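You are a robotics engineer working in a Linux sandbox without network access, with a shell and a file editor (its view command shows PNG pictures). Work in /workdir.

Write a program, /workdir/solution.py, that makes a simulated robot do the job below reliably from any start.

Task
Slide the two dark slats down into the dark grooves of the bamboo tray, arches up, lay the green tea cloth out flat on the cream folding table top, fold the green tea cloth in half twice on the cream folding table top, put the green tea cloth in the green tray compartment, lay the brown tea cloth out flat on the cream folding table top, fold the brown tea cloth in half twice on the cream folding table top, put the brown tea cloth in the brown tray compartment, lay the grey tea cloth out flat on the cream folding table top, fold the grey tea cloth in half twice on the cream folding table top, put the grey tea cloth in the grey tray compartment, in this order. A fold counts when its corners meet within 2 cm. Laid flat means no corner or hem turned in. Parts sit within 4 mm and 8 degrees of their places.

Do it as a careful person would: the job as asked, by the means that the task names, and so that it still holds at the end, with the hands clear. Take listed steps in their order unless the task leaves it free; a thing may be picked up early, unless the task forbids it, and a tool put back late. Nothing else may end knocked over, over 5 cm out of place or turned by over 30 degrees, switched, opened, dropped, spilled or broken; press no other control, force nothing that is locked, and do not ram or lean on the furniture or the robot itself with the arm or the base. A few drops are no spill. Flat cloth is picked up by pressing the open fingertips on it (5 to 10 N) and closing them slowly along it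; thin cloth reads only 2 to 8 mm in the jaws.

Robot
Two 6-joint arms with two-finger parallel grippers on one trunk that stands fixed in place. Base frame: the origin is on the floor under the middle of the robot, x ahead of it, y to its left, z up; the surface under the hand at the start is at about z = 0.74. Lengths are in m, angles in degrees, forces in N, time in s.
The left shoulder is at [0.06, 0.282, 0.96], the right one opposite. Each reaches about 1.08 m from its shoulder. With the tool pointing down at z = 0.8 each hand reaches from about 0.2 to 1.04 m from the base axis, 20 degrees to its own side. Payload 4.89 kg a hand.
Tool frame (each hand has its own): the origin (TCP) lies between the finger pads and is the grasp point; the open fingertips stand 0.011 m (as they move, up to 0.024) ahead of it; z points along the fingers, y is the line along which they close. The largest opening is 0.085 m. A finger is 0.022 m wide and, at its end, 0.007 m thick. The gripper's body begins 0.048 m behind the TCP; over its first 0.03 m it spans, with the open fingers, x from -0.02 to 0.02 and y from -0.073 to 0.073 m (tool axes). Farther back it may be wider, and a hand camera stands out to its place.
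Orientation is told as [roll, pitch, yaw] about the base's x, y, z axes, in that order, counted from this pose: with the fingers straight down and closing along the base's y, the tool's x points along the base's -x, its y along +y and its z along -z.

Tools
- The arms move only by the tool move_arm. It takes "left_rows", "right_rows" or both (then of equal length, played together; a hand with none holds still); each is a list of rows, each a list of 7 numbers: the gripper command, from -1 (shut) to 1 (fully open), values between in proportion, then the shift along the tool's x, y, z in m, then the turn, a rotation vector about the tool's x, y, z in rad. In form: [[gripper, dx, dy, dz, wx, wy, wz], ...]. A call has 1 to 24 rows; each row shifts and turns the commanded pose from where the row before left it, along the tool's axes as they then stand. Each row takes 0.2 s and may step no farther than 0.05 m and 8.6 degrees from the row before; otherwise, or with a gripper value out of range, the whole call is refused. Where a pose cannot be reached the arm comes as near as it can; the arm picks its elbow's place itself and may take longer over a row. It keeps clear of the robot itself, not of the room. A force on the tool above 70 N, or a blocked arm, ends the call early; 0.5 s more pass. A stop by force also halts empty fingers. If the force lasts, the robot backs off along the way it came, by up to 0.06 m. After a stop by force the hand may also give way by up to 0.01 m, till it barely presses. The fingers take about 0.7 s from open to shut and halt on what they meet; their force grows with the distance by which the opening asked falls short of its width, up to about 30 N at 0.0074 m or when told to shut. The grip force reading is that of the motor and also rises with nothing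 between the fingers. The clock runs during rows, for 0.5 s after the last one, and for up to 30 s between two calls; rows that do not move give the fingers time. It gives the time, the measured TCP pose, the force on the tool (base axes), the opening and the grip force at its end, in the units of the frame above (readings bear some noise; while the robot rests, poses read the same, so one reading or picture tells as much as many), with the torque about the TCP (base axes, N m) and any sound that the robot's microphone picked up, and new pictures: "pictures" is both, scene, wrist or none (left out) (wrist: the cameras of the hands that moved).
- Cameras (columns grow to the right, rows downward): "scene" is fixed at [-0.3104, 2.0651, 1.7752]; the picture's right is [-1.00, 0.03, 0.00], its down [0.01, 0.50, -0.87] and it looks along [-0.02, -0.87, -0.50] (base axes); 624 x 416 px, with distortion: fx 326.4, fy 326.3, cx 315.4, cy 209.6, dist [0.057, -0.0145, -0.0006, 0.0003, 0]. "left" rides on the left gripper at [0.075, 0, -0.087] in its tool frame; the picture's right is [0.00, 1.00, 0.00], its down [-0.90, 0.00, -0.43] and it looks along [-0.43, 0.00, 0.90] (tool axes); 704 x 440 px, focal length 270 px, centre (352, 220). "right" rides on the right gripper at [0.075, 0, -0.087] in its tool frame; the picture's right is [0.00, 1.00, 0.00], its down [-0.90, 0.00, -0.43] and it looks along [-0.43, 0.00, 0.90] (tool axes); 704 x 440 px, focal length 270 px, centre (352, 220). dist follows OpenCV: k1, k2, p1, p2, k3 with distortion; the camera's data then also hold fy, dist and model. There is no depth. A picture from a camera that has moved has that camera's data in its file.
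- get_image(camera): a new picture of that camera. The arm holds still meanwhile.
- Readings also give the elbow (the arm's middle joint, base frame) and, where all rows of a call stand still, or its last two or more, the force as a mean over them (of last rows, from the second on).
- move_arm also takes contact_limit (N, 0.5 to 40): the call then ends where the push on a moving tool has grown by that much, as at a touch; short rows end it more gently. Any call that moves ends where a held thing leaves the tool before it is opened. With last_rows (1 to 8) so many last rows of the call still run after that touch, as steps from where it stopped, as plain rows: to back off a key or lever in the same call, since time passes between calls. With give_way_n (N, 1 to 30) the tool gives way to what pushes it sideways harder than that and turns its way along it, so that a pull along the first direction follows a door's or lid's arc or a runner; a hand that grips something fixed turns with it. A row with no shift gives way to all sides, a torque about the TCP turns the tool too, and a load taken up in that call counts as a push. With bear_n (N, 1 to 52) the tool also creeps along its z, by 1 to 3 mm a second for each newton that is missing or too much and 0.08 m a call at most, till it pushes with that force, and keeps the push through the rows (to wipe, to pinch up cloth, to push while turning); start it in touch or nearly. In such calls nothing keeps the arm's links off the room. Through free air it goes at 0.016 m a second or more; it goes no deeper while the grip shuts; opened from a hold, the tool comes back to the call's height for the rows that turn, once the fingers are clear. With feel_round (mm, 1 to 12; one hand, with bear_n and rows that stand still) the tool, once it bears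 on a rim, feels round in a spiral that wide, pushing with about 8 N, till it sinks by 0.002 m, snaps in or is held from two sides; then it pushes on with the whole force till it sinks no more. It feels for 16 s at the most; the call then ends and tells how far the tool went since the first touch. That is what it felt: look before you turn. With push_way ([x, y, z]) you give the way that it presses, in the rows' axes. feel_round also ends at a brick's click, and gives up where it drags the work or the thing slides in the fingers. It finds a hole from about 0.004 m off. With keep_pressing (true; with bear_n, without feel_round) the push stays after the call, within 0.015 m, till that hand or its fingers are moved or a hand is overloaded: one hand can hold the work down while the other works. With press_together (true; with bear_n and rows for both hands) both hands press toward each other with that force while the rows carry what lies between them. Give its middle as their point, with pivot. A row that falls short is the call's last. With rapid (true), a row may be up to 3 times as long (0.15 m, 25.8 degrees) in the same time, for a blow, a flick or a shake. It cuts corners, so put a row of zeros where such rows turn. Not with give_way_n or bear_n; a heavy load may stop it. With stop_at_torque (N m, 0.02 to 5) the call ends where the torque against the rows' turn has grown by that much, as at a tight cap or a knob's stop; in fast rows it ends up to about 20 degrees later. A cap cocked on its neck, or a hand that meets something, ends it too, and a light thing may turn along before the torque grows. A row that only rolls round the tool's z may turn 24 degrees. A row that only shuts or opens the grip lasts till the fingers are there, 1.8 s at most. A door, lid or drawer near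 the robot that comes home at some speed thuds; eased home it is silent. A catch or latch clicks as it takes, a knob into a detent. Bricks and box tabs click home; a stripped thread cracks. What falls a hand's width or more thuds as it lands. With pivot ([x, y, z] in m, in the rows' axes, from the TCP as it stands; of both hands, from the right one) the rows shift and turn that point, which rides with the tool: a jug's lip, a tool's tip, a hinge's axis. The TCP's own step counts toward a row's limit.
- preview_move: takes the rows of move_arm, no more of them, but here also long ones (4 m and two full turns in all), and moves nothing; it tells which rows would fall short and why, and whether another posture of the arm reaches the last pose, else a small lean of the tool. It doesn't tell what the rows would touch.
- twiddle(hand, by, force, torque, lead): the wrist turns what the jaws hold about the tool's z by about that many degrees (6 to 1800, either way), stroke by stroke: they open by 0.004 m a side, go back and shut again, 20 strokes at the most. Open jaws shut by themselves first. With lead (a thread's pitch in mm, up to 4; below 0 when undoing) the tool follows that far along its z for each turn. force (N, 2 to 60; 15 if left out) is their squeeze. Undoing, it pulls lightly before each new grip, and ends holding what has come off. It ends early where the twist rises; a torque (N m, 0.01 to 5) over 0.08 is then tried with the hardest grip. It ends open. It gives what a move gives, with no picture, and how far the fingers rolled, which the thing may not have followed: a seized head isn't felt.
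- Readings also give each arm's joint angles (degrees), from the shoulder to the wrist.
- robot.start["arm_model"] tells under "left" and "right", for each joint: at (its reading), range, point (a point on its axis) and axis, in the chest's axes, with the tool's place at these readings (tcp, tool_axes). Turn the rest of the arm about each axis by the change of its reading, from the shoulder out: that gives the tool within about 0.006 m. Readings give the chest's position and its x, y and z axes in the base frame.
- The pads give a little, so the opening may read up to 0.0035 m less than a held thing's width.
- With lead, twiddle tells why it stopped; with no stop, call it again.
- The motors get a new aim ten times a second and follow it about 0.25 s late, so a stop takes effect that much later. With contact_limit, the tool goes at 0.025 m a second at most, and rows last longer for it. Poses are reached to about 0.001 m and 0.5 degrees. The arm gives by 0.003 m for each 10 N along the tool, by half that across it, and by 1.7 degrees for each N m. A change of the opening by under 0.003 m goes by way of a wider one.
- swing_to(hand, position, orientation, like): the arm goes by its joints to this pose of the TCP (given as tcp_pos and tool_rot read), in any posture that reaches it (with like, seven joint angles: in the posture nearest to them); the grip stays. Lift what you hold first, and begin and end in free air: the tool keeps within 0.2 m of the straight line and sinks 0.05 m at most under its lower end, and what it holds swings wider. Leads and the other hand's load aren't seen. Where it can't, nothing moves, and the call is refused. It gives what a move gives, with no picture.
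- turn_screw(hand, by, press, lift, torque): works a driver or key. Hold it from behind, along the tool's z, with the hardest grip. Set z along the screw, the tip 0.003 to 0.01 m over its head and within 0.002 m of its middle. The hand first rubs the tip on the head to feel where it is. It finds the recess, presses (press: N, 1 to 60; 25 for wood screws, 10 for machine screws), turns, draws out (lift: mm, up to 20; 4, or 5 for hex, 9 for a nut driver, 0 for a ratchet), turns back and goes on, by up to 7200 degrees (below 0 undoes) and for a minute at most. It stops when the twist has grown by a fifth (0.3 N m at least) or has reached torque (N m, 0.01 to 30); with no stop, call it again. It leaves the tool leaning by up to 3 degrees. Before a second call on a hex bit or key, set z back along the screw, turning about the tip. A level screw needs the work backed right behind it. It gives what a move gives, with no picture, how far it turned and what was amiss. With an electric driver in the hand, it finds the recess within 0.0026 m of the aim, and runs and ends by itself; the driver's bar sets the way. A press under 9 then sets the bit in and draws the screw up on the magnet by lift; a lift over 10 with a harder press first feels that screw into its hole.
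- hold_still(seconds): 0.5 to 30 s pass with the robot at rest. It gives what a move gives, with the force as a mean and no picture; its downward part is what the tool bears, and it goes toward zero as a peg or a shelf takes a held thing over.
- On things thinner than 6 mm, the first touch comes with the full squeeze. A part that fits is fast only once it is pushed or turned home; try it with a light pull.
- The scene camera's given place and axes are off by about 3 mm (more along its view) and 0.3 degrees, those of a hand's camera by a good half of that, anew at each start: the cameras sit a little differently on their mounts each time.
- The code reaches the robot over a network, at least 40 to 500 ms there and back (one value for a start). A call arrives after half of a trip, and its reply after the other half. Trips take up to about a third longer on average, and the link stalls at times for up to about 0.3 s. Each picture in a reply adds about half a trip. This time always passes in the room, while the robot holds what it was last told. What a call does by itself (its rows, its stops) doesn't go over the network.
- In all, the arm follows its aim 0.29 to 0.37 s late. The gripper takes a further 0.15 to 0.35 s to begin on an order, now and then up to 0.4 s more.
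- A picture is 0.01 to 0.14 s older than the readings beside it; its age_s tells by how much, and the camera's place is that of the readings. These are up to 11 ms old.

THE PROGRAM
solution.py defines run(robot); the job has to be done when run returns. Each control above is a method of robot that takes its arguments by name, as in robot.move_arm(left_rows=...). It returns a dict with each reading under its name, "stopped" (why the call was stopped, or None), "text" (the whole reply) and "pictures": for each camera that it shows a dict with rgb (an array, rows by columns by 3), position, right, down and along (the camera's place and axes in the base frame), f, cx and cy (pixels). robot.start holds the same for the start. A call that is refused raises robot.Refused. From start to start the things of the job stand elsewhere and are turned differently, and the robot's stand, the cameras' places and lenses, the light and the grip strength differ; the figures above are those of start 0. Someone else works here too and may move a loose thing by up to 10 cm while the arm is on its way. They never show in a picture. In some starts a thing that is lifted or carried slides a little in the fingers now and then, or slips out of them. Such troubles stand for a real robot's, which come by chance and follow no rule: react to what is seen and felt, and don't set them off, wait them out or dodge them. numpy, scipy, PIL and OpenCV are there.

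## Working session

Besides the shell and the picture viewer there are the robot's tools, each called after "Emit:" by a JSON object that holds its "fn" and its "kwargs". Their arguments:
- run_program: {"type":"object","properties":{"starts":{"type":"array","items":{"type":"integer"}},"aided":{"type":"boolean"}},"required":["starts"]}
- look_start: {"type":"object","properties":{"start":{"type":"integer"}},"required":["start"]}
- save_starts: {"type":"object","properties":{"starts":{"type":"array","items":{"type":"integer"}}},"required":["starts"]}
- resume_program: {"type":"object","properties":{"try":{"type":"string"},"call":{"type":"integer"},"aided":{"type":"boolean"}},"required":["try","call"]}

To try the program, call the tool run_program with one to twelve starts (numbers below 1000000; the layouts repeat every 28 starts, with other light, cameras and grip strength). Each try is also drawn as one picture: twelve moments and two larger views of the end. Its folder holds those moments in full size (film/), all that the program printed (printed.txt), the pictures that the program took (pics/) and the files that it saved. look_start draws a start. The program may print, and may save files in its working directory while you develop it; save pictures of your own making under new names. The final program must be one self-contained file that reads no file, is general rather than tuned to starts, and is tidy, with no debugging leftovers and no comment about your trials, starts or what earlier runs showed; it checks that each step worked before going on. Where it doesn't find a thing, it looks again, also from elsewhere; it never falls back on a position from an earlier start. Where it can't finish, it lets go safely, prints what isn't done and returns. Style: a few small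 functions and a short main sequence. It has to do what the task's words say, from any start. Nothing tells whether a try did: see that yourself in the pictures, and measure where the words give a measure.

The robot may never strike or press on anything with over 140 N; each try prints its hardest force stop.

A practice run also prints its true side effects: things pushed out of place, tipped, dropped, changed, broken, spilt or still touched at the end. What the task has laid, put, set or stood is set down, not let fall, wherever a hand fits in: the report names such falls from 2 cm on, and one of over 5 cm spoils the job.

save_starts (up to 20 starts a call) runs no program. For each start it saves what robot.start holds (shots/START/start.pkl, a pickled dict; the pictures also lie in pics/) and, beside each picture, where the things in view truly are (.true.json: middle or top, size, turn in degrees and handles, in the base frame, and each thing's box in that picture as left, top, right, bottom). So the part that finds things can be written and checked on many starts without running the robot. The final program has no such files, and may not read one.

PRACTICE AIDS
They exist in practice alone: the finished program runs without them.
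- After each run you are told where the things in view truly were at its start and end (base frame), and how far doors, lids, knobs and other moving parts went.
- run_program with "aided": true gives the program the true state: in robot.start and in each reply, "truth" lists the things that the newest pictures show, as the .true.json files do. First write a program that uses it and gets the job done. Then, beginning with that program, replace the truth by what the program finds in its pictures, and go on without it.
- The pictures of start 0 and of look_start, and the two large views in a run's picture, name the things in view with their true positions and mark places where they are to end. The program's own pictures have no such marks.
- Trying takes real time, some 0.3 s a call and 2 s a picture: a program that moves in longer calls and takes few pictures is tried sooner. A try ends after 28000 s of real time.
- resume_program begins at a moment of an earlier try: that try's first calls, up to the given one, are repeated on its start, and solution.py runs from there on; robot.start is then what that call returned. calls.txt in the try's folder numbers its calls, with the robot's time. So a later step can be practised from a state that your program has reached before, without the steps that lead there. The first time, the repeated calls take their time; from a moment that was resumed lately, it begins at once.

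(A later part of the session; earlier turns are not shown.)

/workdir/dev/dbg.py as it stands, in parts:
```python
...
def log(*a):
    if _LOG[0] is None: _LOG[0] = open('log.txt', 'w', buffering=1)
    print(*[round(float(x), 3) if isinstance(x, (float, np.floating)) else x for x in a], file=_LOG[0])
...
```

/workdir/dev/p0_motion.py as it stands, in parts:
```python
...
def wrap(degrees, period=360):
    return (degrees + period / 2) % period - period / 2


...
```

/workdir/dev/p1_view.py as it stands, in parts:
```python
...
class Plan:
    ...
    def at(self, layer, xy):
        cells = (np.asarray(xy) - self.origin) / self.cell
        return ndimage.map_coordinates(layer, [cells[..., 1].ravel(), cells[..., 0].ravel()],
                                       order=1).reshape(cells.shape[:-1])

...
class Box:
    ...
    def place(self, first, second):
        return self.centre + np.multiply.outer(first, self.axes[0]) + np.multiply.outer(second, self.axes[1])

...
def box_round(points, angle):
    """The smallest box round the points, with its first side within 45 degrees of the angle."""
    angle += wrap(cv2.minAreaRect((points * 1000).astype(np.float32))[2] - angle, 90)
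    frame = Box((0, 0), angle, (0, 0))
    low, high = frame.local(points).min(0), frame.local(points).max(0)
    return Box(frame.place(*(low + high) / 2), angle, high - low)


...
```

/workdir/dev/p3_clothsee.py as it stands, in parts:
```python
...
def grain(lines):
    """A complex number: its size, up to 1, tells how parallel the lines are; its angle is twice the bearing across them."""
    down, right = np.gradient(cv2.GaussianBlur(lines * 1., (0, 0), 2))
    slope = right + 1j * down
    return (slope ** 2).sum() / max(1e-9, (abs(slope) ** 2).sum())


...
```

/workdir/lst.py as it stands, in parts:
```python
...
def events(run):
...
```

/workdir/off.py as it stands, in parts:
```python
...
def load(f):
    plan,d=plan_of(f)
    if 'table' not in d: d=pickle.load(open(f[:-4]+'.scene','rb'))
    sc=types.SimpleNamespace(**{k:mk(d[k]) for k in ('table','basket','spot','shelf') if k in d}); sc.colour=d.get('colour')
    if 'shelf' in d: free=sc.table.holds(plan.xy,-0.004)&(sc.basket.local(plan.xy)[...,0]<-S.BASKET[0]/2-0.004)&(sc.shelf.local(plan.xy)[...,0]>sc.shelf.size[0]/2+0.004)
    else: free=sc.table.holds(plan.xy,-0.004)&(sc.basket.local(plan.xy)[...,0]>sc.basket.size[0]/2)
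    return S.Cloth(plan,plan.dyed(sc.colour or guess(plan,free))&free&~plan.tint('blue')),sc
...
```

View /workdir/v/a.jpg

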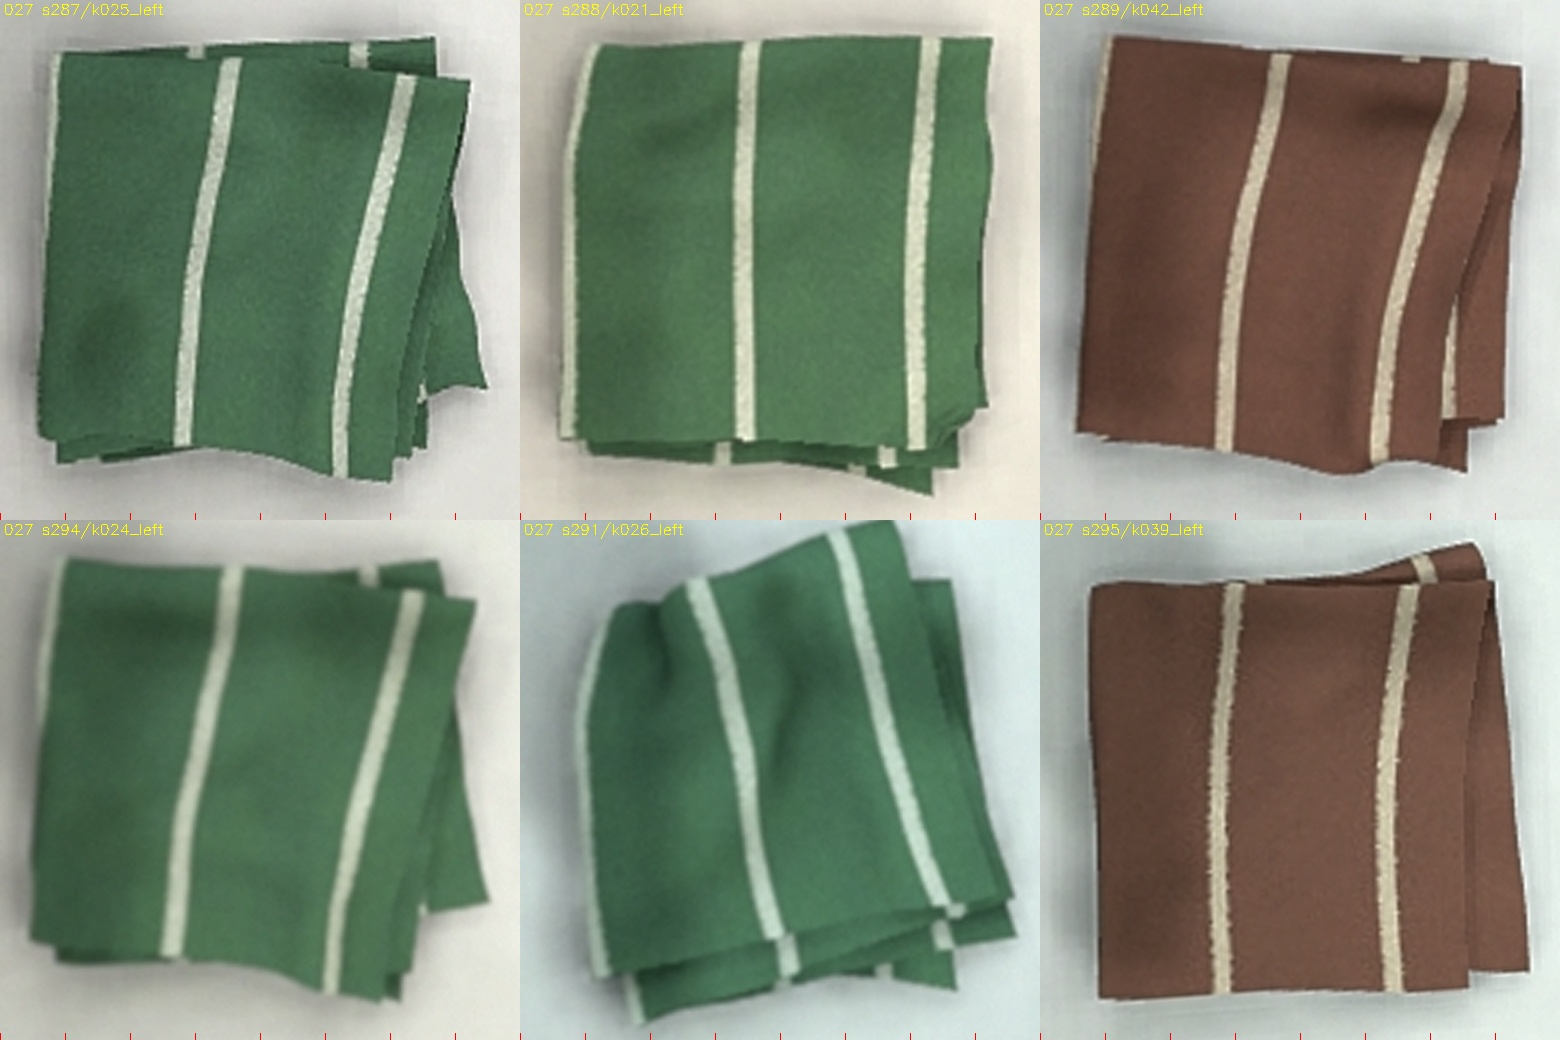

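```bash
cd /workdir
cat > crease.py <<'E'
import sys,re,glob,numpy as np,cv2,off,pickle
S=off.S
def meas(f):
    cl,sc=off.load(f)
    if cl.outline is None: return None
    box=S.box_round(cl.outline,45)
    if box.size.max()>0.17: return None
    u=np.arange(-0.1,0.1,0.0005); v=np.arange(-0.1,0.1,0.001)
    col=cl.plan.at(cl.depth,box.place(-0.035,v))>0.0005; top=v[col][-1]
    out=[]
    for d in np.arange(0.006,0.116,0.003):
        pts=box.place(u,top-d); m=cl.plan.at(cl.depth,pts)>0.0005
        if not m.any(): out.append(np.nan); continue
        e=u[m][0]; s=cl.plan.at(cl.stripes,pts)*(u>e+0.018)*(u<e+0.075)
        s=np.convolve(s,np.hanning(13),'same'); out.append((u[np.argmax(s)]-e)*1000 if s.max()>2 else np.nan)
    return np.array(out)
def cls(f):
    cl,sc=off.load(f); box=S.box_round(cl.outline,45); u=np.arange(-0.15,0.15,0.0005); r=[]
    for vv in (0.045,0.035,0.025):
        pts=box.place(u,vv); m=cl.plan.at(cl.depth,pts)>0.0005; a,b=u[m][[0,-1]]; s=np.convolve(cl.plan.at(cl.stripes,pts),np.hanning(13),'same')
        r.append([u[np.argmax(s*(u>a+0.008)*(u<a+0.045))]-a, b-u[np.argmax(s*(u<b-0.008)*(u>b-0.045))], b-a])
    across=np.degrees(np.angle(S.grain(cl.stripes*(cl.depth>0.008))))/2
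    return np.median(r,0)*1000, abs(S.wrap(across-45,180))<45
if __name__=='__main__':
  R=[]
  for run in sys.argv[1:]:
    for d in sorted(glob.glob(f'runs/{run}_start*')):
        last=None; w=None; fresh=False; n=0
        for l in open(d+'/log.txt'):
            if l.startswith('FLAT'): n=0
            if l.startswith('room'): fresh=True; n+=1
            if l.startswith('pinch') and "'left'" in l and "'right'" in l: w=[float(x) for x in re.findall(r'[\d.]+',l)]
            m=re.match(r'(k\d+)_left area ([\d.]+)',l)
            if m:
                if fresh and float(m[2])<0.36:
                    r=meas(f'{d}/{m[1]}_left.pkl'); c,ok=cls(f'{d}/{last}_left.pkl')
                    if r is not None and ok: print(d[5:],last,m[1],n,w,c.round(),np.round(r[1::4])); R.append((d[5:],last,m[1],n,w,c,r))
                fresh=False; last=m[1]
  pickle.dump(R,open('/tmp/crease.pkl','wb'))
E
python3 crease.py 022 023 024 027
```

```text
022_start249 k030 k031 1 [3.6, 3.1] [ 23.  23. 255.] [49. 49. 49. 48. 46. 47. 48. 49. 50.]
022_start249 k059 k060 1 [8.8, 3.4] [ 21.  21. 254.] [39. 42. 41. 42. 43. 43. 44. 45. 46.]
022_start250 k025 k026 1 [2.9, 4.2] [ 23.  20. 252.] [28. 50. 52. 52. 51. 51. 49. 48. 48.]
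022_start250 k038 k039 1 [3.5, 4.8] [ 18.  30. 254.] [40. 40. 38. 38. 38. 38. 39. 41. 43.]
022_start250 k050 k051 1 [3.2, 2.6] [ 17.  28. 254.] [40. 41. 42. 42. 42. 43. 44. 45. 48.]
022_start251 k025 k026 1 [9.5, 8.4] [ 16.  32. 252.] [41. 41. 40. 40. 40. 38. 38. 39. 40.]
022_start251 k054 k055 1 [9.6, 2.7] [ 17.  20. 242.] [34. 38. 40. 42. 44. 46. 46. 48. 49.]
022_start252 k023 k024 1 [9.0, 2.2] [ 17.  25. 247.] [36. 44. 48. 50. 49. 50. 48. 47. 48.]
022_start252 k067 k068 1 [8.4, 3.1] [ 17.  26. 247.] [52. 51. 50. 50. 49. 49. 49. 50. 50.]
022_start253 k021 k022 1 [8.7, 2.9] [ 18.  25. 247.] [47. 48. 48. 49. 48. 50. 49. 49. 48.]
022_start253 k064 k065 1 [2.4, 2.4] [ 22.  22. 247.] [47. 50. 52. 53. 52. 52. 51. 51. 51.]
022_start254 k037 k038 1 [4.3, 2.7] [ 18.  28. 251.] [48. 49. 51. 51. 50. 50. 50. 50. 50.]
022_start254 k059 k060 1 [5.3, 4.1] [ 24.  21. 251.] [48. 50. 51. 52. 52. 52. 51. 50. 49.]
022_start255 k038 k039 1 [4.2, 3.4] [ 17.  26. 250.] [34. 39. 43. 44. 45. 47. 48. 47. 48.]
022_start255 k057 k058 1 [4.2, 3.8] [ 23.  22. 253.] [48. 50. 51. 50. 50. 50. 51. 52. 51.]
022_start256 k038 k039 1 [4.5, 4.2] [ 16.  32. 256.] [36. 36. 37. 37. 37. 37. 37. 37. 38.]
022_start256 k053 k054 1 [8.5, 3.2] [ 24.  21. 254.] [40. 43. 43. 43. 43. 43. 43. 44. 46.]
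022_start257 k023 k024 1 [3.6, 3.6] [ 23.  19. 253.] [47. 47. 49. 51. 51. 52. 52. 50. 52.]
022_start258 k021 k022 1 [8.9, 2.5] [ 16.  27. 250.] [36. 41. 46. 48. 49. 48. 48. 49. 49.]
022_start258 k040 k041 1 [4.1, 3.4] [ 18.  30. 254.] [34. 37. 38. 38. 39. 38. 39. 42. 43.]
022_start258 k056 k057 1 [4.6, 3.4] [ 23.  24. 252.] [47. 50. 52. 52. 51. 51. 50. 49. 49.]
022_start259 k035 k036 1 [8.9, 2.5] [ 22.  25. 256.] [46. 46. 48. 51. 50. 49. 49. 49. 49.]
022_start259 k081 k082 1 [7.8, 3.7] [ 21.  22. 248.] [55. 54. 51. 52. 63. 64. 60. 51. 51.]
022_start260 k023 k024 1 [4.0, 1.9] [ 22.  21. 249.] [38. 41. 44. 46. 46. 47. 48. 49. 50.]
022_start260 k037 k038 1 [4.0, 3.8] [ 18.  26. 251.] [41. 41. 39. 42. 43. 44. 46. 47. 48.]
023_start261 k017 k018 1 [3.7, 2.1] [ 23.  22. 249.] [50. 51. 52. 52. 51. 50. 50. 50. 51.]
023_start262 k014 k015 1 [2.9, 4.6] [ 23.  24. 252.] [47. 47. 46. 44. 43. 43. 43. 42. 43.]
023_start264 k016 k017 1 [4.5, 2.1] [ 23.  21. 252.] [49. 50. 51. 52. 53. 52. 52. 53. 52.]
023_start268 k015 k016 1 [3.8, 2.5] [ 21.  20. 248.] [45. 46. 46. 47. 46. 47. 48. 50. 51.]
023_start269 k014 k015 1 [3.5, 2.3] [ 23.  21. 252.] [53. 51. 51. 49. 48. 46. 45. 45. 45.]
023_start271 k013 k014 1 [3.1, 1.5] [ 18.  26. 250.] [44. 43. 43. 45. 44. 44. 45. 47. 49.]
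024_start273 k025 k035 1 [5.5, 2.3] [ 17.  27. 252.] [42. 44. 44. 44. 45. 44. 46. 48. 49.]
024_start273 k048 k058 1 [3.9, 2.2] [ 22.  21. 253.] [48. 46. 48. 51. 51. 51. 52. 52. 52.]
024_start274 k025 k035 1 [4.4, 2.3] [ 22.  22. 250.] [45. 47. 48. 49. 49. 49. 50. 51. 53.]
024_start275 k023 k033 1 [3.9, 2.3] [ 17.  26. 248.] [42. 45. 48. 46. 47. 46. 48. 49. 49.]
024_start276 k025 k035 2 [3.0, 2.0] [ 17.  31. 248.] [31. 39. 43. 44. 45. 46. 46. 48. 50.]
024_start277 k026 k036 1 [3.6, 2.6] [ 23.  22. 252.] [38. 41. 42. 44. 45. 47. 48. 50. 51.]
024_start278 k031 k041 4 [3.7, 3.0] [ 17.  27. 245.] [35. 36. 39. 41. 43. 45. 47. 49. 49.]
024_start280 k023 k033 2 [4.5, 2.2] [ 17.  28. 249.] [29. 35. 40. 42. 43. 42. 44. 47. 48.]
024_start280 k045 k055 1 [4.9, 1.6] [ 22.  20. 248.] [47. 46. 49. 50. 50. 50. 51. 51. 52.]
024_start281 k023 k033 1 [4.8, 3.2] [ 17.  27. 251.] [68. 70. 28. 30. 32. 34. 37. 41. 45.]
024_start281 k049 k059 1 [5.5, 2.9] [ 22.  22. 250.] [43. 47. 49. 50. 51. 50. 51. 52. 53.]
024_start282 k023 k033 1 [2.9, 1.8] [ 17.  26. 245.] [28. 33. 34. 35. 37. 38. 41. 44. 47.]
024_start282 k048 k058 2 [3.9, 7.9] [ 22.  26. 245.] [50. 48. 46. 44. 44. 43. 42. 41. 40.]
024_start283 k024 k034 1 [3.7, 2.4] [ 17.  26. 249.] [45. 46. 46. 46. 46. 47. 48. 49. 49.]
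024_start283 k050 k060 2 [3.9, 7.9] [ 23.  21. 249.] [45. 45. 45. 47. 48. 48. 47. 47. 46.]
024_start284 k028 k038 4 [4.1, 7.2] [ 18.  28. 246.] [38. 39. 40. 40. 41. 42. 44. 46. 48.]
027_start287 k024 k025 1 [4.4, 4.1] [ 23.  21. 251.] [52. 51. 50. 49. 48. 47. 45. 45. 45.]
027_start287 k040 k043 3 [3.1, 2.7] [ 17.  27. 244.] [nan 35. 43. 46. 46. 45. 45. 46. 47.]
027_start287 k060 k063 1 [4.9, 3.0] [ 17.  30. 250.] [42. 43. 45. 46. 46. 46. 47. 47. 49.]
027_start288 k020 k021 1 [3.4, 2.0] [ 22.  23. 254.] [49. 50. 52. 52. 52. 52. 52. 52. 52.]
027_start288 k032 k035 1 [3.4, 2.4] [ 22.  19. 251.] [50. 51. 52. 52. 51. 52. 52. 53. 53.]
027_start289 k023 k026 1 [4.6, 2.2] [ 22.  22. 251.] [51. 51. 51. 51. 52. 51. 51. 51. 52.]
027_start289 k039 k042 1 [5.2, 3.5] [ 23.  23. 251.] [52. 52. 51. 49. 47. 46. 45. 45. 45.]
027_start289 k061 k062 2 [3.7, 3.8] [ 17.  30. 243.] [49. 47. 45. 41. 39. 38. 37. 36. 37.]
027_start290 k034 k037 2 [2.9, 2.5] [ 18.  29. 241.] [38. 47. 49. 48. 47. 48. 47. 47. 48.]
027_start290 k048 k051 1 [3.4, 1.9] [ 23.  20. 251.] [48. 50. 51. 52. 51. 51. 51. 53. 53.]
027_start290 k063 k064 1 [3.7, 2.2] [ 18.  27. 251.] [53. 47. 47. 48. 49. 51. 50. 50. 50.]
027_start291 k023 k026 1 [2.9, 2.4] [ 21.  20. 247.] [33. 40. 44. 47. 49. 49. 50. 51. 52.]
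027_start291 k039 k040 1 [4.0, 1.9] [ 20.  20. 248.] [50. 52. 52. 53. 52. 51. 51. 51. 52.]
027_start291 k053 k056 2 [3.6, 2.1] [ 24.  23. 251.] [53. 56. 55. 54. 53. 52. 52. 50. 49.]
027_start292 k040 k043 5 [3.4, 7.5] [ 18.  31. 251.] [46. 48. 49. 50. 50. 50. 48. 48. 48.]
027_start292 k060 k061 1 [3.6, 2.8] [ 22.  20. 249.] [50. 51. 53. 51. 51. 51. 52. 52. 52.]
027_start293 k024 k025 1 [4.0, 2.4] [ 21.  21. 250.] [43. 49. 51. 50. 50. 51. 51. 52. 52.]
027_start293 k037 k040 1 [4.0, 2.9] [ 16.  28. 250.] [37. 42. 43. 43. 45. 46. 47. 49. 49.]
027_start293 k060 k063 5 [4.2, 2.2] [ 17.  25. 244.] [34. 37. 38. 40. 40. 42. 44. 47. 48.]
027_start294 k023 k024 1 [6.0, 3.2] [ 22.  20. 249.] [53. 52. 51. 50. 49. 47. 45. 45. 44.]
027_start294 k035 k038 1 [3.3, 2.2] [ 22.  19. 248.] [53. 54. 53. 53. 51. 50. 51. 51. 51.]
027_start295 k022 k025 1 [4.1, 2.2] [ 22.  25. 252.] [49. 50. 49. 49. 46. 45. 45. 45. 43.]
027_start295 k036 k039 1 [5.3, 2.8] [ 17.  32. 255.] [43. 44. 41. 39. 38. 37. 36. 37. 37.]
027_start295 k051 k052 1 [5.2, 2.5] [ 17.  28. 252.] [36. 39. 38. 37. 40. 42. 44. 46. 49.]
027_start296 k035 k038 6 [4.2, 3.6] [ 24.  17. 242.] [50. 52. 60. 60. 50. 50. 51. 50. 50.]
027_start296 k056 k059 5 [3.2, 3.7] [ 18.  33. 247.] [51. 51. 51. 51. 50. 48. 47. 47. 47.]
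027_start297 k045 k048 1 [2.9, 1.6] [ 26.  16. 250.] [38. 49. 52. 53. 52. 52. 52. 52. 52.]
027_start297 k060 k061 1 [4.4, 1.7] [ 17.  30. 251.] [35. 41. 51. 50. 48. 49. 49. 49. 49.]
027_start298 k026 k029 1 [3.5, 1.9] [ 16.  28. 251.] [46. 47. 47. 46. 46. 45. 46. 47. 48.]
027_start298 k045 k046 1 [5.3, 2.2] [ 22.  23. 250.] [51. 52. 53. 52. 52. 51. 51. 51. 52.]
```

```bash
cd /workdir; rm -f v/a.jpg; cat crop.py; python3 crop.py 4 280,110,480,330 2 027_start289/k041 027_start295/k024 027_start295/k038 027_start296/k058 027_start288/k034 027_start289/k025 027_start294/k037 027_start293/k039 027_start290/k050 027_start291/k025 027_start297/k047 027_start298/k028
```

```text
import sys,glob,pickle,numpy as np,cv2,os
if os.path.exists('/workdir/v/a.jpg'): os.remove('/workdir/v/a.jpg')
cols=int(sys.argv[1]); x0,y0,x1,y1=map(int,sys.argv[2].split(',')); s=float(sys.argv[3]); ims=[]
for a in sys.argv[4:]:
  for f in sorted(glob.glob(f'/workdir/runs/{a}*.pkl')):
    im=pickle.load(open(f,'rb'))['pic']['rgb'][y0:y1,x0:x1][::-1,::-1].astype(float); im=255*np.clip(im*0.9/np.percentile(im,97),0,1)**0.75
    im=cv2.resize(im[...,::-1].astype(np.uint8),None,fx=s,fy=s,interpolation=cv2.INTER_CUBIC); cv2.putText(im,f[14:-4].replace('_start',' s'),(3,14),0,0.5,(0,255,255),1); ims.append(im)
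while len(ims)%cols: ims.append(ims[0]*0)
cv2.imwrite('/workdir/v/a.jpg',np.vstack([np.hstack(ims[i:i+cols]) for i in range(0,len(ims),cols)]))
```

View /workdir/v/a.jpg

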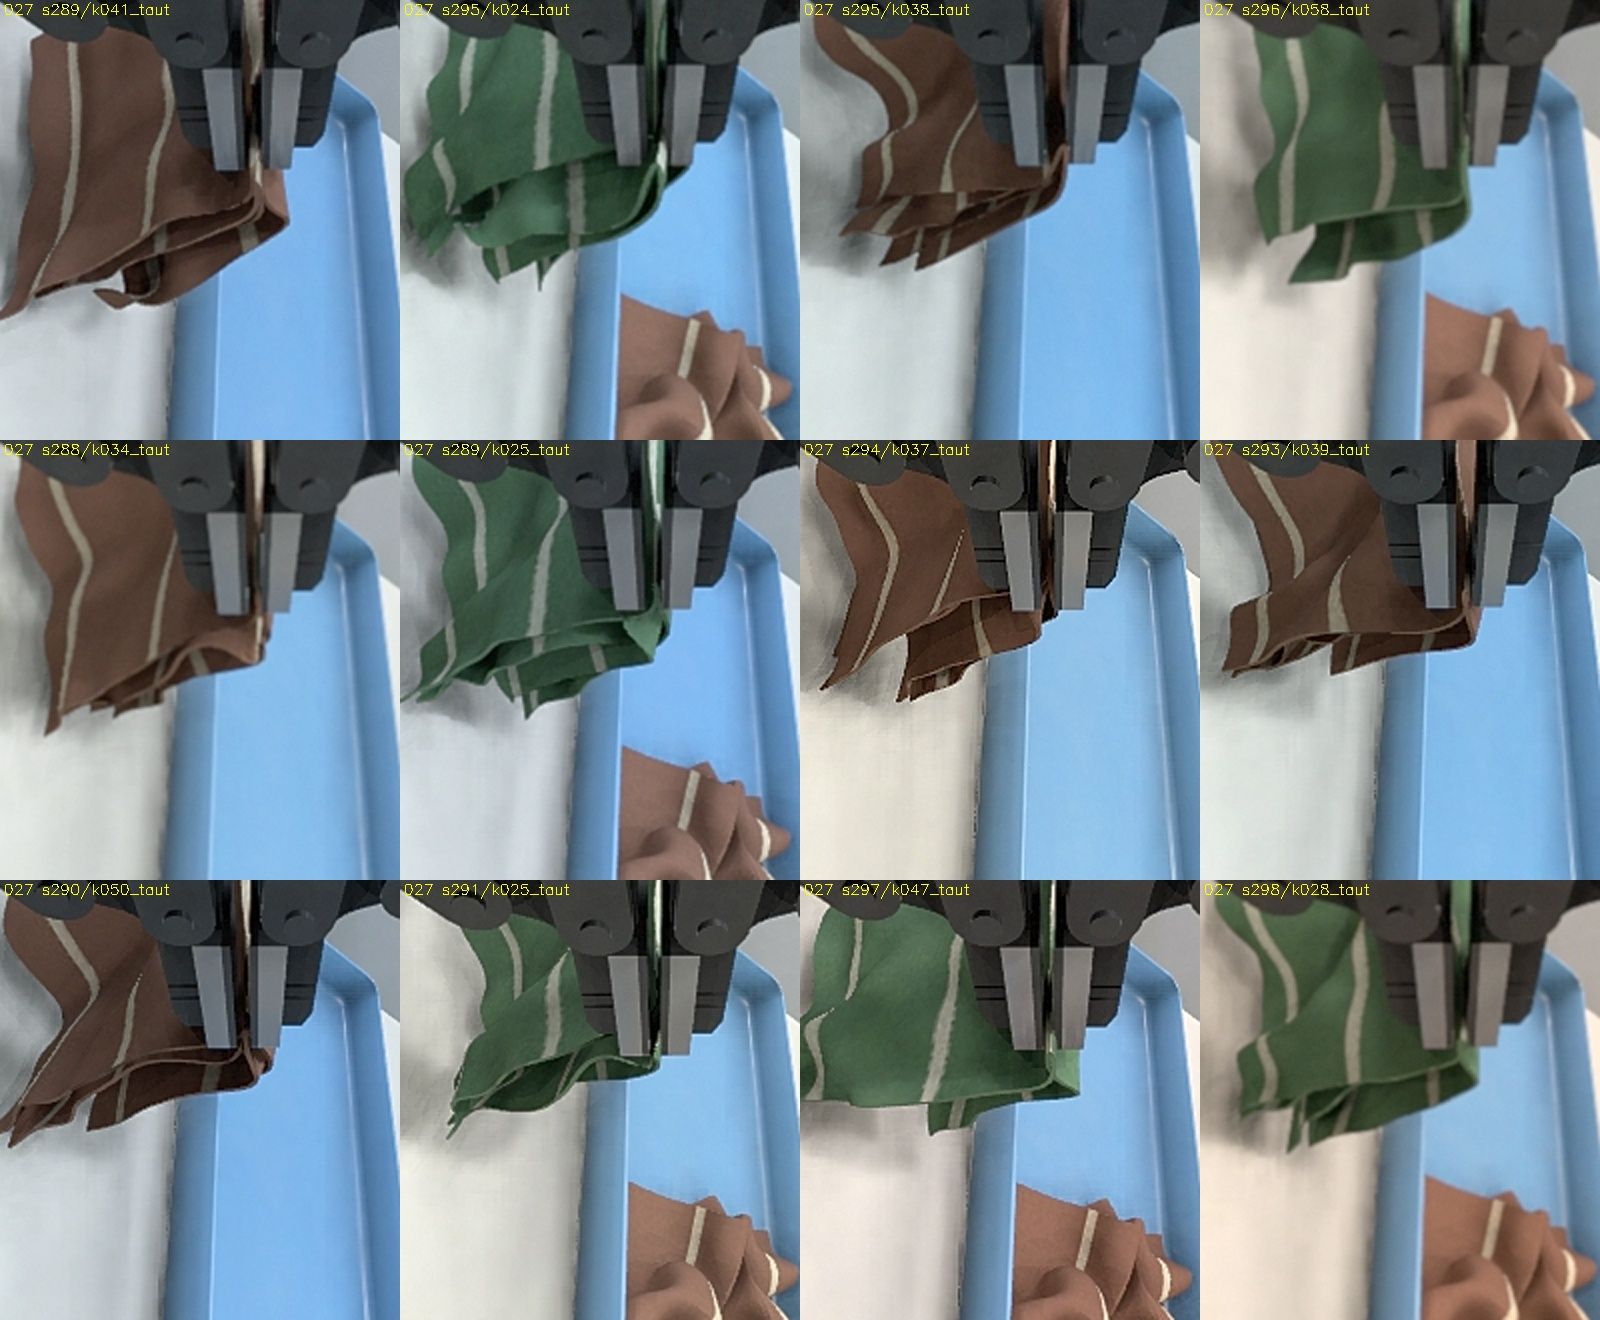

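```bash
cd /workdir; rm -f v/a.jpg; python3 zoom.py v/t.jpg 2 0.14 780 027_start292/k033 027_start292/k034 027_start293/k057 027_start293/k058 027_start291/k052 027_start291/k053; python3 - <<E
import cv2,numpy as np
im=cv2.imread('/workdir/v/t.jpg'); cv2.imwrite('/workdir/v/a.jpg',np.vstack([im[k*780+175:k*780+605] for k in range(3)]))
E
grep -n "stretch" -A4 runs/027_start292/log.txt | head -12
```

```text
343:stretch 0.022
344-  #273 t542 n6 2.4/2s R 0.590 0.093 h0.073 y45 l0 w0.1 L 0.720 0.222 h0.067 y-136 l0 e[ 1  3 -3] w0.2
345-  #274 t543 n3 1.3/3s R 0.592 0.094 h0.004 y45 l0 w0.1 L 0.718 0.218 h0.005 y-136 l0 w0.2
346-  #275 t546 n10 2.7/14s R 0.582 0.085 h0.002 y45 l0 w0.1 F[0.6 1.8 3.6] L 0.727 0.227 h0.002 y-136 l0 w0.2 F[-1.3 -1.6  3.9]
347-  #276 t547 n3 1.3/6s L 0.727 0.226 h0.109 y-136 l0 w0.2 R 0.581 0.084 h0.107 y45 l0 e[-1  0 -3] w0.1
--
363:stretch 0.008
364-  #288 t569 n6 2.3/2s R 0.572 0.086 h0.067 y44 l0 e[-1  2 -3] w0.0 L 0.713 0.223 h0.071 y-136 l0 e[1 3 1] w0.0
365-  #289 t570 n3 1.3/3s R 0.573 0.082 h0.005 y44 l0 w0.0 L 0.710 0.216 h0.004 y-136 l0 e[-2 -3  0] w0.0
366-  #290 t573 n10 2.8/12s R 0.568 0.078 h0.002 y44 l0 w0.0 F[0.7 0.6 2.1] L 0.716 0.222 h0.002 y-136 l0 e[-2 -3 -2] w0.0 F[-0.1 -0.4  3.3]
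367-  #291 t574 n3 1.3/4s L 0.715 0.223 h0.109 y-136 l0 w0.0 R 0.569 0.077 h0.109 y44 l0 w0.0
--
```

View /workdir/v/a.jpg

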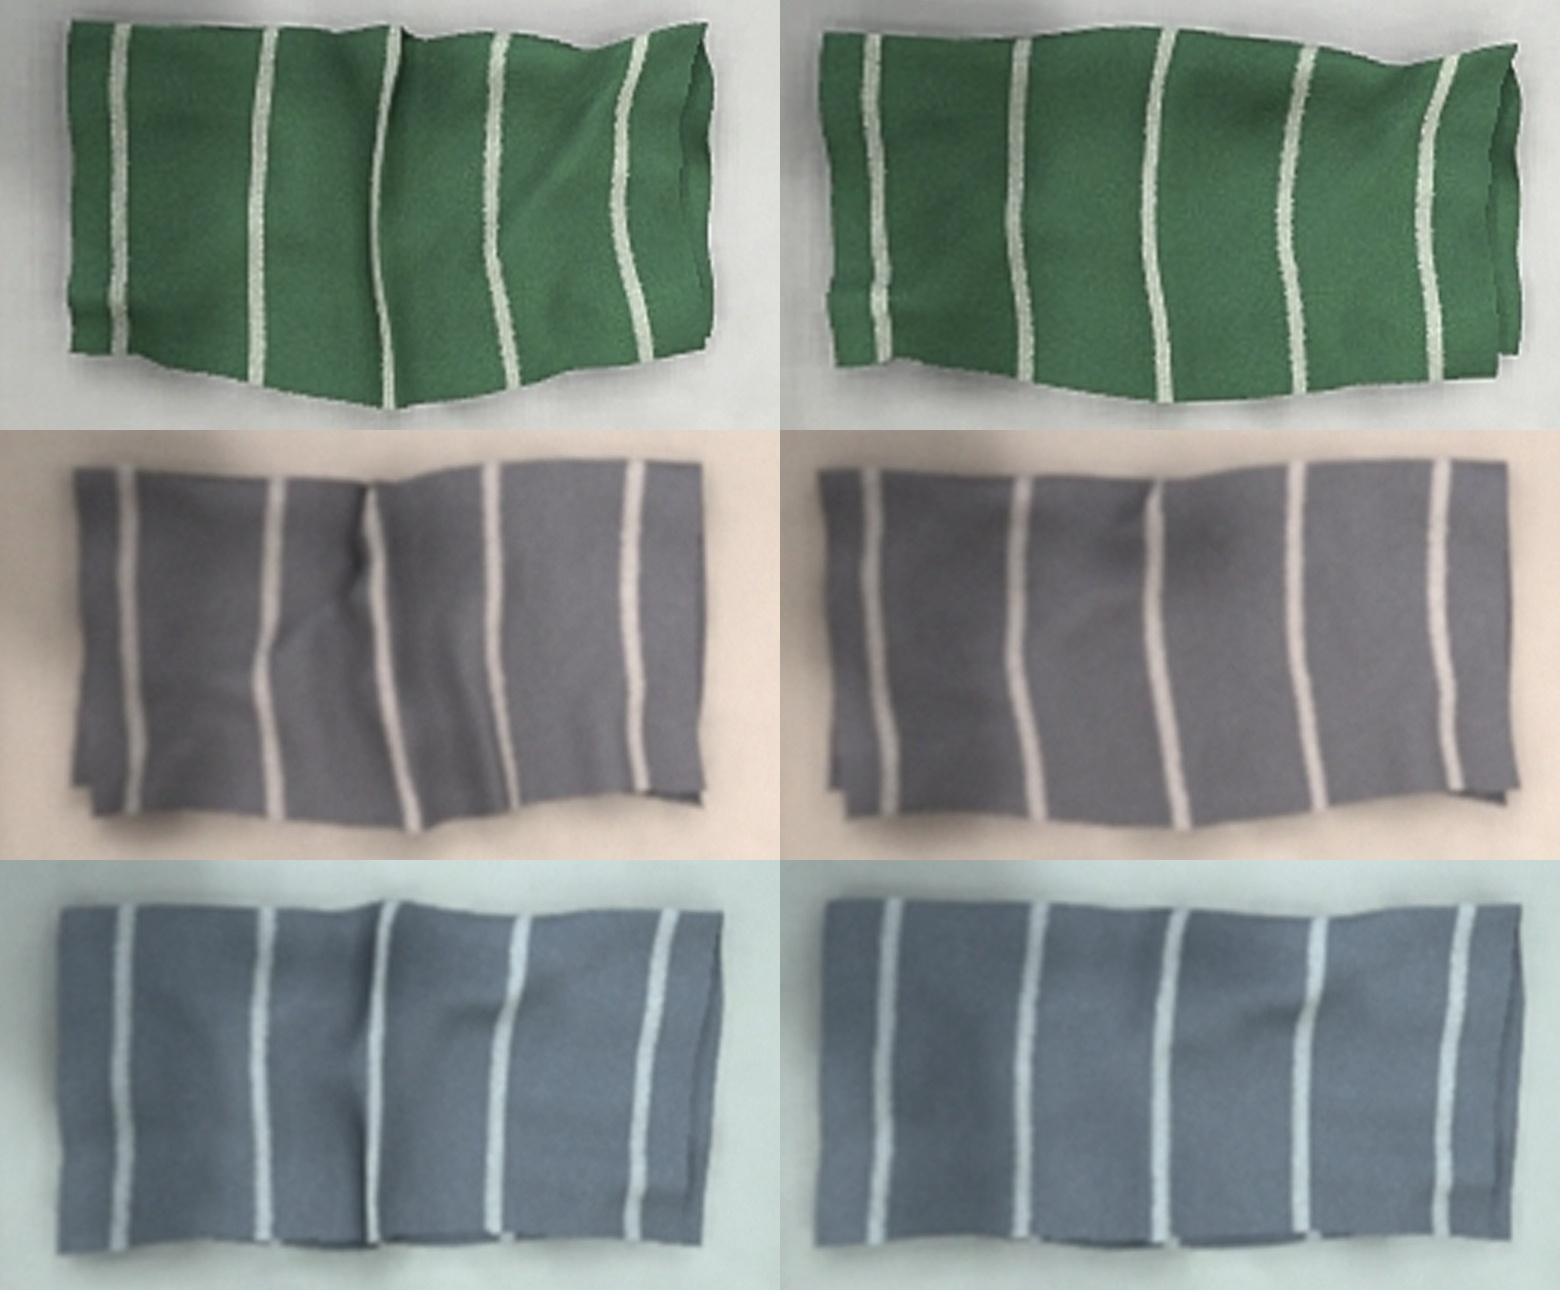

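```bash
cd /workdir; rm -f v/a.jpg; cat > kk.py <<'E'
import sys,glob,os
from PIL import Image,ImageDraw
cols,w=int(sys.argv[1]),int(sys.argv[2]); fs=[]
for a in sys.argv[3:]:
    d,lo,hi=a.split(':')
    fs+=[f for f in sorted(glob.glob(f'runs/{d}/k*.jpg')) if int(lo)<=int(os.path.basename(f)[1:4])<=int(hi)]
W=Image.new('RGB',(cols*w,(len(fs)+cols-1)//cols*w))
for i,f in enumerate(fs):
    im=Image.open(f).transpose(Image.FLIP_TOP_BOTTOM).rotate(-45,Image.BICUBIC); s=im.size[0]; im=im.crop((s*.14,s*.14,s*.86,s*.86)).resize((w,w),Image.LANCZOS); ImageDraw.Draw(im).text((2,2),f[5:-4],fill=(255,255,0)); W.paste(im,(i%cols*w,i//cols*w))
W.save('v/a.jpg',quality=88)
E
python3 kk.py 7 225 027_start287:43:59 027_start296:38:49; for s in 287:k043:k059 296:k038:k049; do IFS=: read a b c <<< $s; sed -n "/^${b}_left/,/^${c}_left/p" runs/027_start$a/log.txt | grep -v "^  #\|^flat?\|^worth\|^sense\|^caught?" | cut -c1-70 | tr '\n' '|'; echo; done
```

```text
k043_left area 0.326|rect? [163. 159.] [129. 121. 156. 121.] 56 0.755|FOLDED True False 610.8|k044_left area 0.319|single right 1.0|pinch {'right': 2.0}|k045_left area 0.566|CONE|pair [(0.0, 168), (0.95, 90)] -1.0|pinch {'right': 2.3, 'left': 2.4}|span 0.213|k046_left area 0.742|pair [(1.0, 87), (1.0, 78)] -1.0|pinch {'right': 2.7, 'left': 1.9}|span 0.159|k047_left area 0.924|pull|k048_left area 0.941|pair [(1.0, 72), (1.0, 96)] -1.0|pinch {'right': 2.0, 'left': 3.0}|span 0.158|k049_left area 0.931|pull|k050_left area 0.952|pair [(0.95, 85), (1.0, 93)] -1.0|pinch {'right': 2.3, 'left': 2.4}|span 0.159|k051_left area 0.961|pull|k052_left area 0.972|STUCK|pair [(1.91, 124), (0.85, 78)] 1.0|pinch {'right': 2.2, 'left': 2.2}|span 0.156|k053_left area 0.938|pull|k054_left area 0.952|STUCK|pair [(0.62, 96), (1.78, 116)] 1.0|pinch {'right':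 2.6, 'left': 2.4}|span 0.171|k055_left area 0.93|pull|k056_left area 0.94|STUCK|pair [(0.98, 80), (1.68, 116)] -1.0|pinch {'right': 2.5, 'left': 2.7}|span 0.157|k057_left area 0.925|pull|k058_left area 0.954|pair [(1.01, 85), (1.0, 96)] -1.0|pinch {'right': 2.1, 'left': 2.5}|span 0.159|k059_left area 0.952|
k038_left area 0.291|rect? [153. 141.] [128. 123. 138. 117.] 43 0.813|FOLDED True False 561.8|k039_left area 0.283|single right 1.0|pinch {'right': 2.6}|k040_left area 0.288|CONE|pair [(0.0, 164), (0.6, 71)] -1.0|pinch {'right': 4.2, 'left': 2.7}|span 0.137|k041_left area 0.318|single right 0.922|pinch {'right': 2.4}|k042_left area 0.407|pair [(0.68, 104), (0.58, 83)] -1.0|pinch {'right': 2.8, 'left': 1.6}|span 0.178|k043_left area 0.447|pair [(0.99, 97), (0.81, 81)] 1.0|pinch {'right': 3.2, 'left': 2.7}|span 0.156|k044_left area 0.522|pair [(0.91, 89), (0.19, 96)] -1.0|pinch {'right': 4.0, 'left': 1.9}|span 0.184|k045_left area 0.612|single right 1.0|pinch {'right': 2.3}|k046_left area 0.468|pair [(0.75, 109), (1.0, 88)] -1.0|pinch {'right': 4.5, 'left': 3.9}|span 0.176|k047_left area 0.801|pair [(1.0, 85), (1.0, 93)] -1.0|pinch {'right': 2.4, 'left': 2.2}|span 0.161|k048_left area 0.936|pull|k049_left area 0.955|
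```

View /workdir/v/a.jpg

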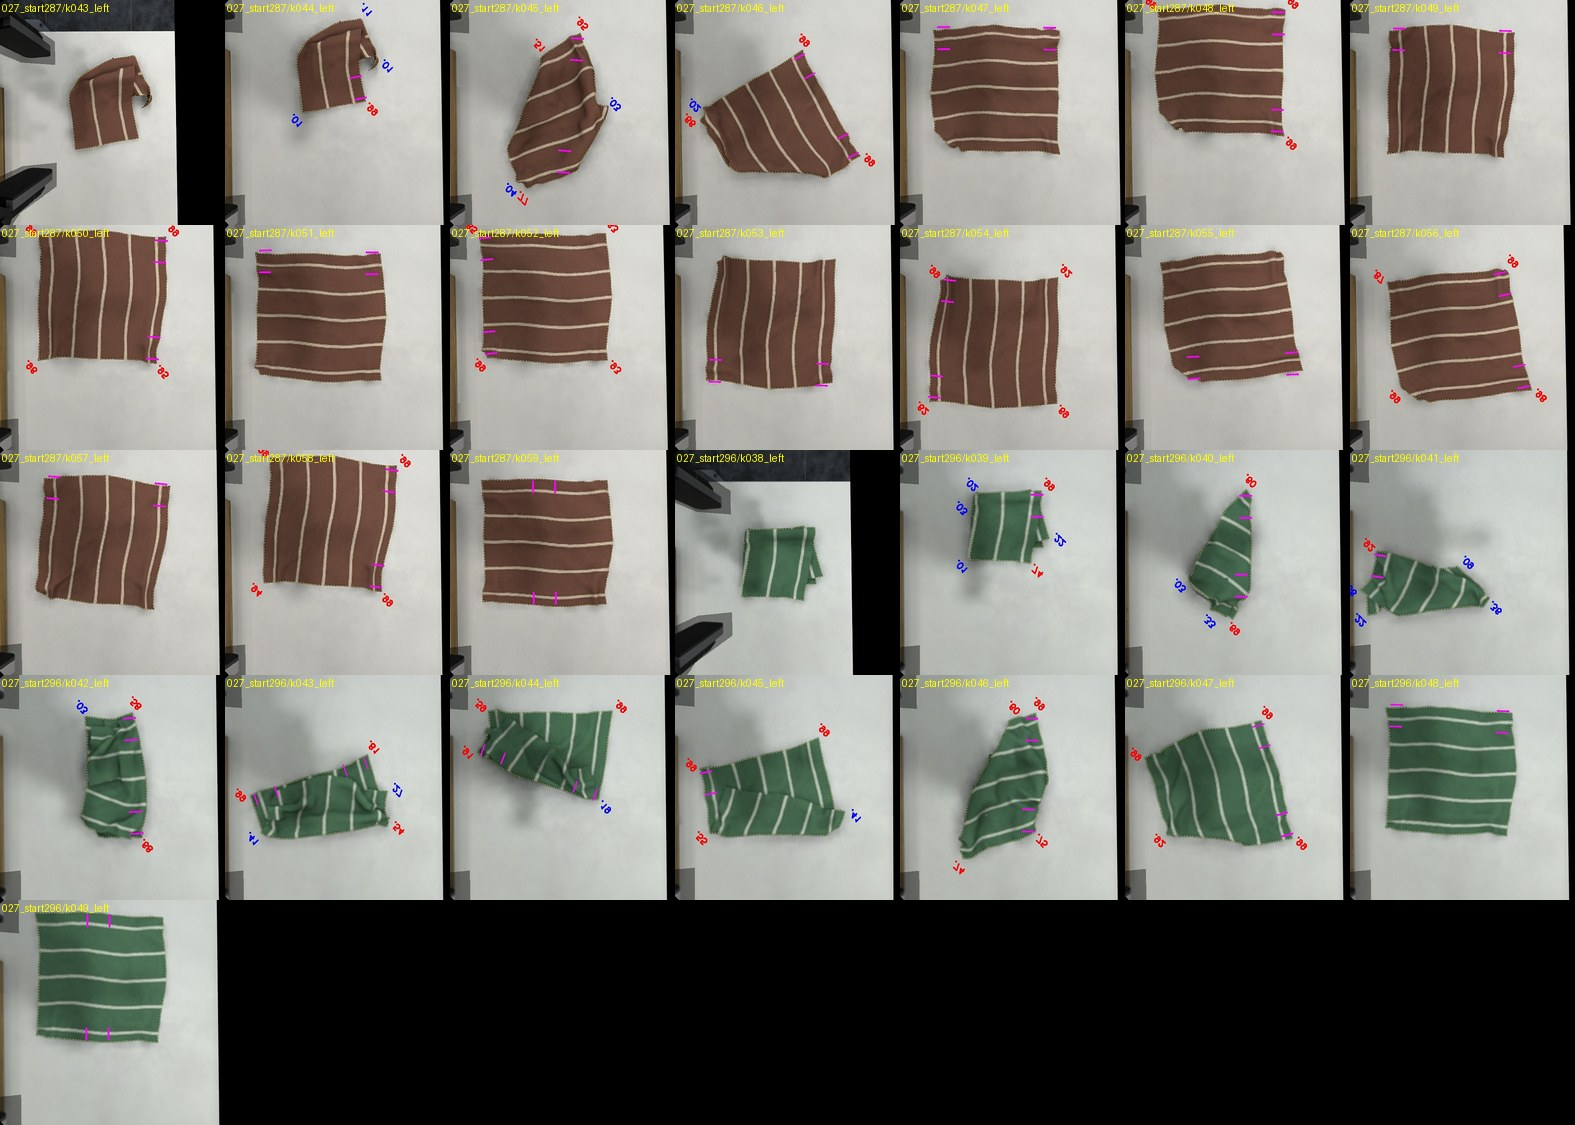

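```bash
cd /workdir; rm -f v/a.jpg v/b.jpg; python3 - <<E
import lst
for r in ('021','022','023'):
    print(r,[(e['square'][9:],e['var']) for e in lst.events(r) if 'square' in e])
E
python3 zoom.py v/a.jpg 7 0.09 225 $(python3 lst.py 021 0 40 square); python3 zoom.py v/b.jpg 7 0.09 225 $(python3 - <<E
import pickle
print(' '.join(r[0]+'/'+r[2] for r in pickle.load(open('/tmp/crease.pkl','rb')) if r[0][:3] in('022','023')))
E
); cat dev/e17.py; grep -n "SLOPE =" dev_bak12/p5_fold.py dev_bak11/p5_fold.py
```

```text
021 [('238/k022', ['1', '0']), ('238/k044', ['2', '0']), ('239/k020', ['2', '0']), ('239/k037', ['0', '0']), ('240/k030', ['0', '0']), ('240/k052', ['1', '0']), ('241/k024', ['1', '0']), ('241/k043', ['2', '0']), ('241/k061', ['0', '0']), ('243/k017', ['0', '0']), ('243/k039', ['1', '0']), ('243/k060', ['2', '0']), ('244/k023', ['1', '0']), ('244/k041', ['2', '0']), ('244/k064', ['0', '0']), ('245/k023', ['2', '0']), ('245/k039', ['0', '0']), ('245/k065', ['1', '0']), ('246/k018', ['0', '0']), ('246/k042', ['1', '0']), ('247/k026', ['1', '0']), ('247/k044', ['2', '0']), ('248/k019', ['2', '0']), ('248/k035', ['0', '0']), ('248/k056', ['1', '0'])]
022 [('249/k031', ['0', '0.035']), ('249/k043', ['1', '0.027']), ('249/k060', ['0', '0.035']), ('250/k026', ['1', '0.035']), ('250/k039', ['0', '0.027']), ('250/k051', ['1', '0.035']), ('251/k026', ['0', '0.027']), ('251/k055', ['0', '0.027']), ('252/k024', ['1', '0.027']), ('252/k050', ['1', '0.027']), ('252/k068', ['0', '0.035']), ('253/k022', ['0', '0.035']), ('253/k035', ['1', '0.027']), ('253/k049', ['0', '0.035']), ('253/k065', ['0', '0.035']), ('254/k023', ['1', '0.035']), ('254/k038', ['0', '0.027']), ('254/k060', ['1', '0.035']), ('255/k023', ['0', '0.027']), ('255/k039', ['1', '0.035']), ('255/k058', ['0',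 '0.027']), ('256/k022', ['1', '0.027']), ('256/k039', ['0', '0.035']), ('256/k054', ['1', '0.027']), ('257/k024', ['0', '0.035']), ('257/k037', ['1', '0.027']), ('258/k022', ['1', '0.035']), ('258/k041', ['0', '0.027']), ('258/k057', ['1', '0.035']), ('259/k036', ['0', '0.027']), ('259/k082', ['0', '0.027']), ('260/k024', ['1', '0.027']), ('260/k038', ['0', '0.035'])]
023 [('263/k014', None), ('266/k021', None), ('267/k023', None), ('270/k019', None), ('272/k013', None)]

ORDER = list(range(237, 249))

def run(robot):
    global CAP, METHOD, is_in_tray, is_flat
    A = Arms(robot); sc = Scene(); n = ORDER.index(START()) if START() in ORDER else 1
    CAP = 800; log(time.ctime())
    real, flat = is_in_tray, is_flat
    is_in_tray = lambda *a: real(*a) or True
    is_flat = lambda cloth, angle, slack: flat(cloth, angle, min(1, 0.5 + 2 * slack))
    find_tray(A, sc)
    try:
        survey_table(A, sc)
        for k, colour in enumerate(COLOURS):
            METHOD = (n + k) % 3
            log('VARIANT', METHOD, 0)
            if A.reply['time_s'] < 700: put_away(A, sc, colour)
    except (Cap, Trouble) as e:
        log('END', repr(e)); print(repr(e))
    log(time.ctime())
dev_bak12/p5_fold.py:6:FIRST_SLOPE = ((0.205, 0.135, 0), (0.14, 0.095, 10), (0.09, 0.06, 25), (0.05, 0.028, 43), (0.02, 0.011, 43), (0, 0.008, 43))
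dev_bak12/p5_fold.py:7:SECOND_SLOPE = ((0.205, 0.135, 38), (0.145, 0.095, 38), (0.095, 0.06, 40), (0.05, 0.028, 43), (0.02, 0.012, 43), (0, 0.009, 43))
```

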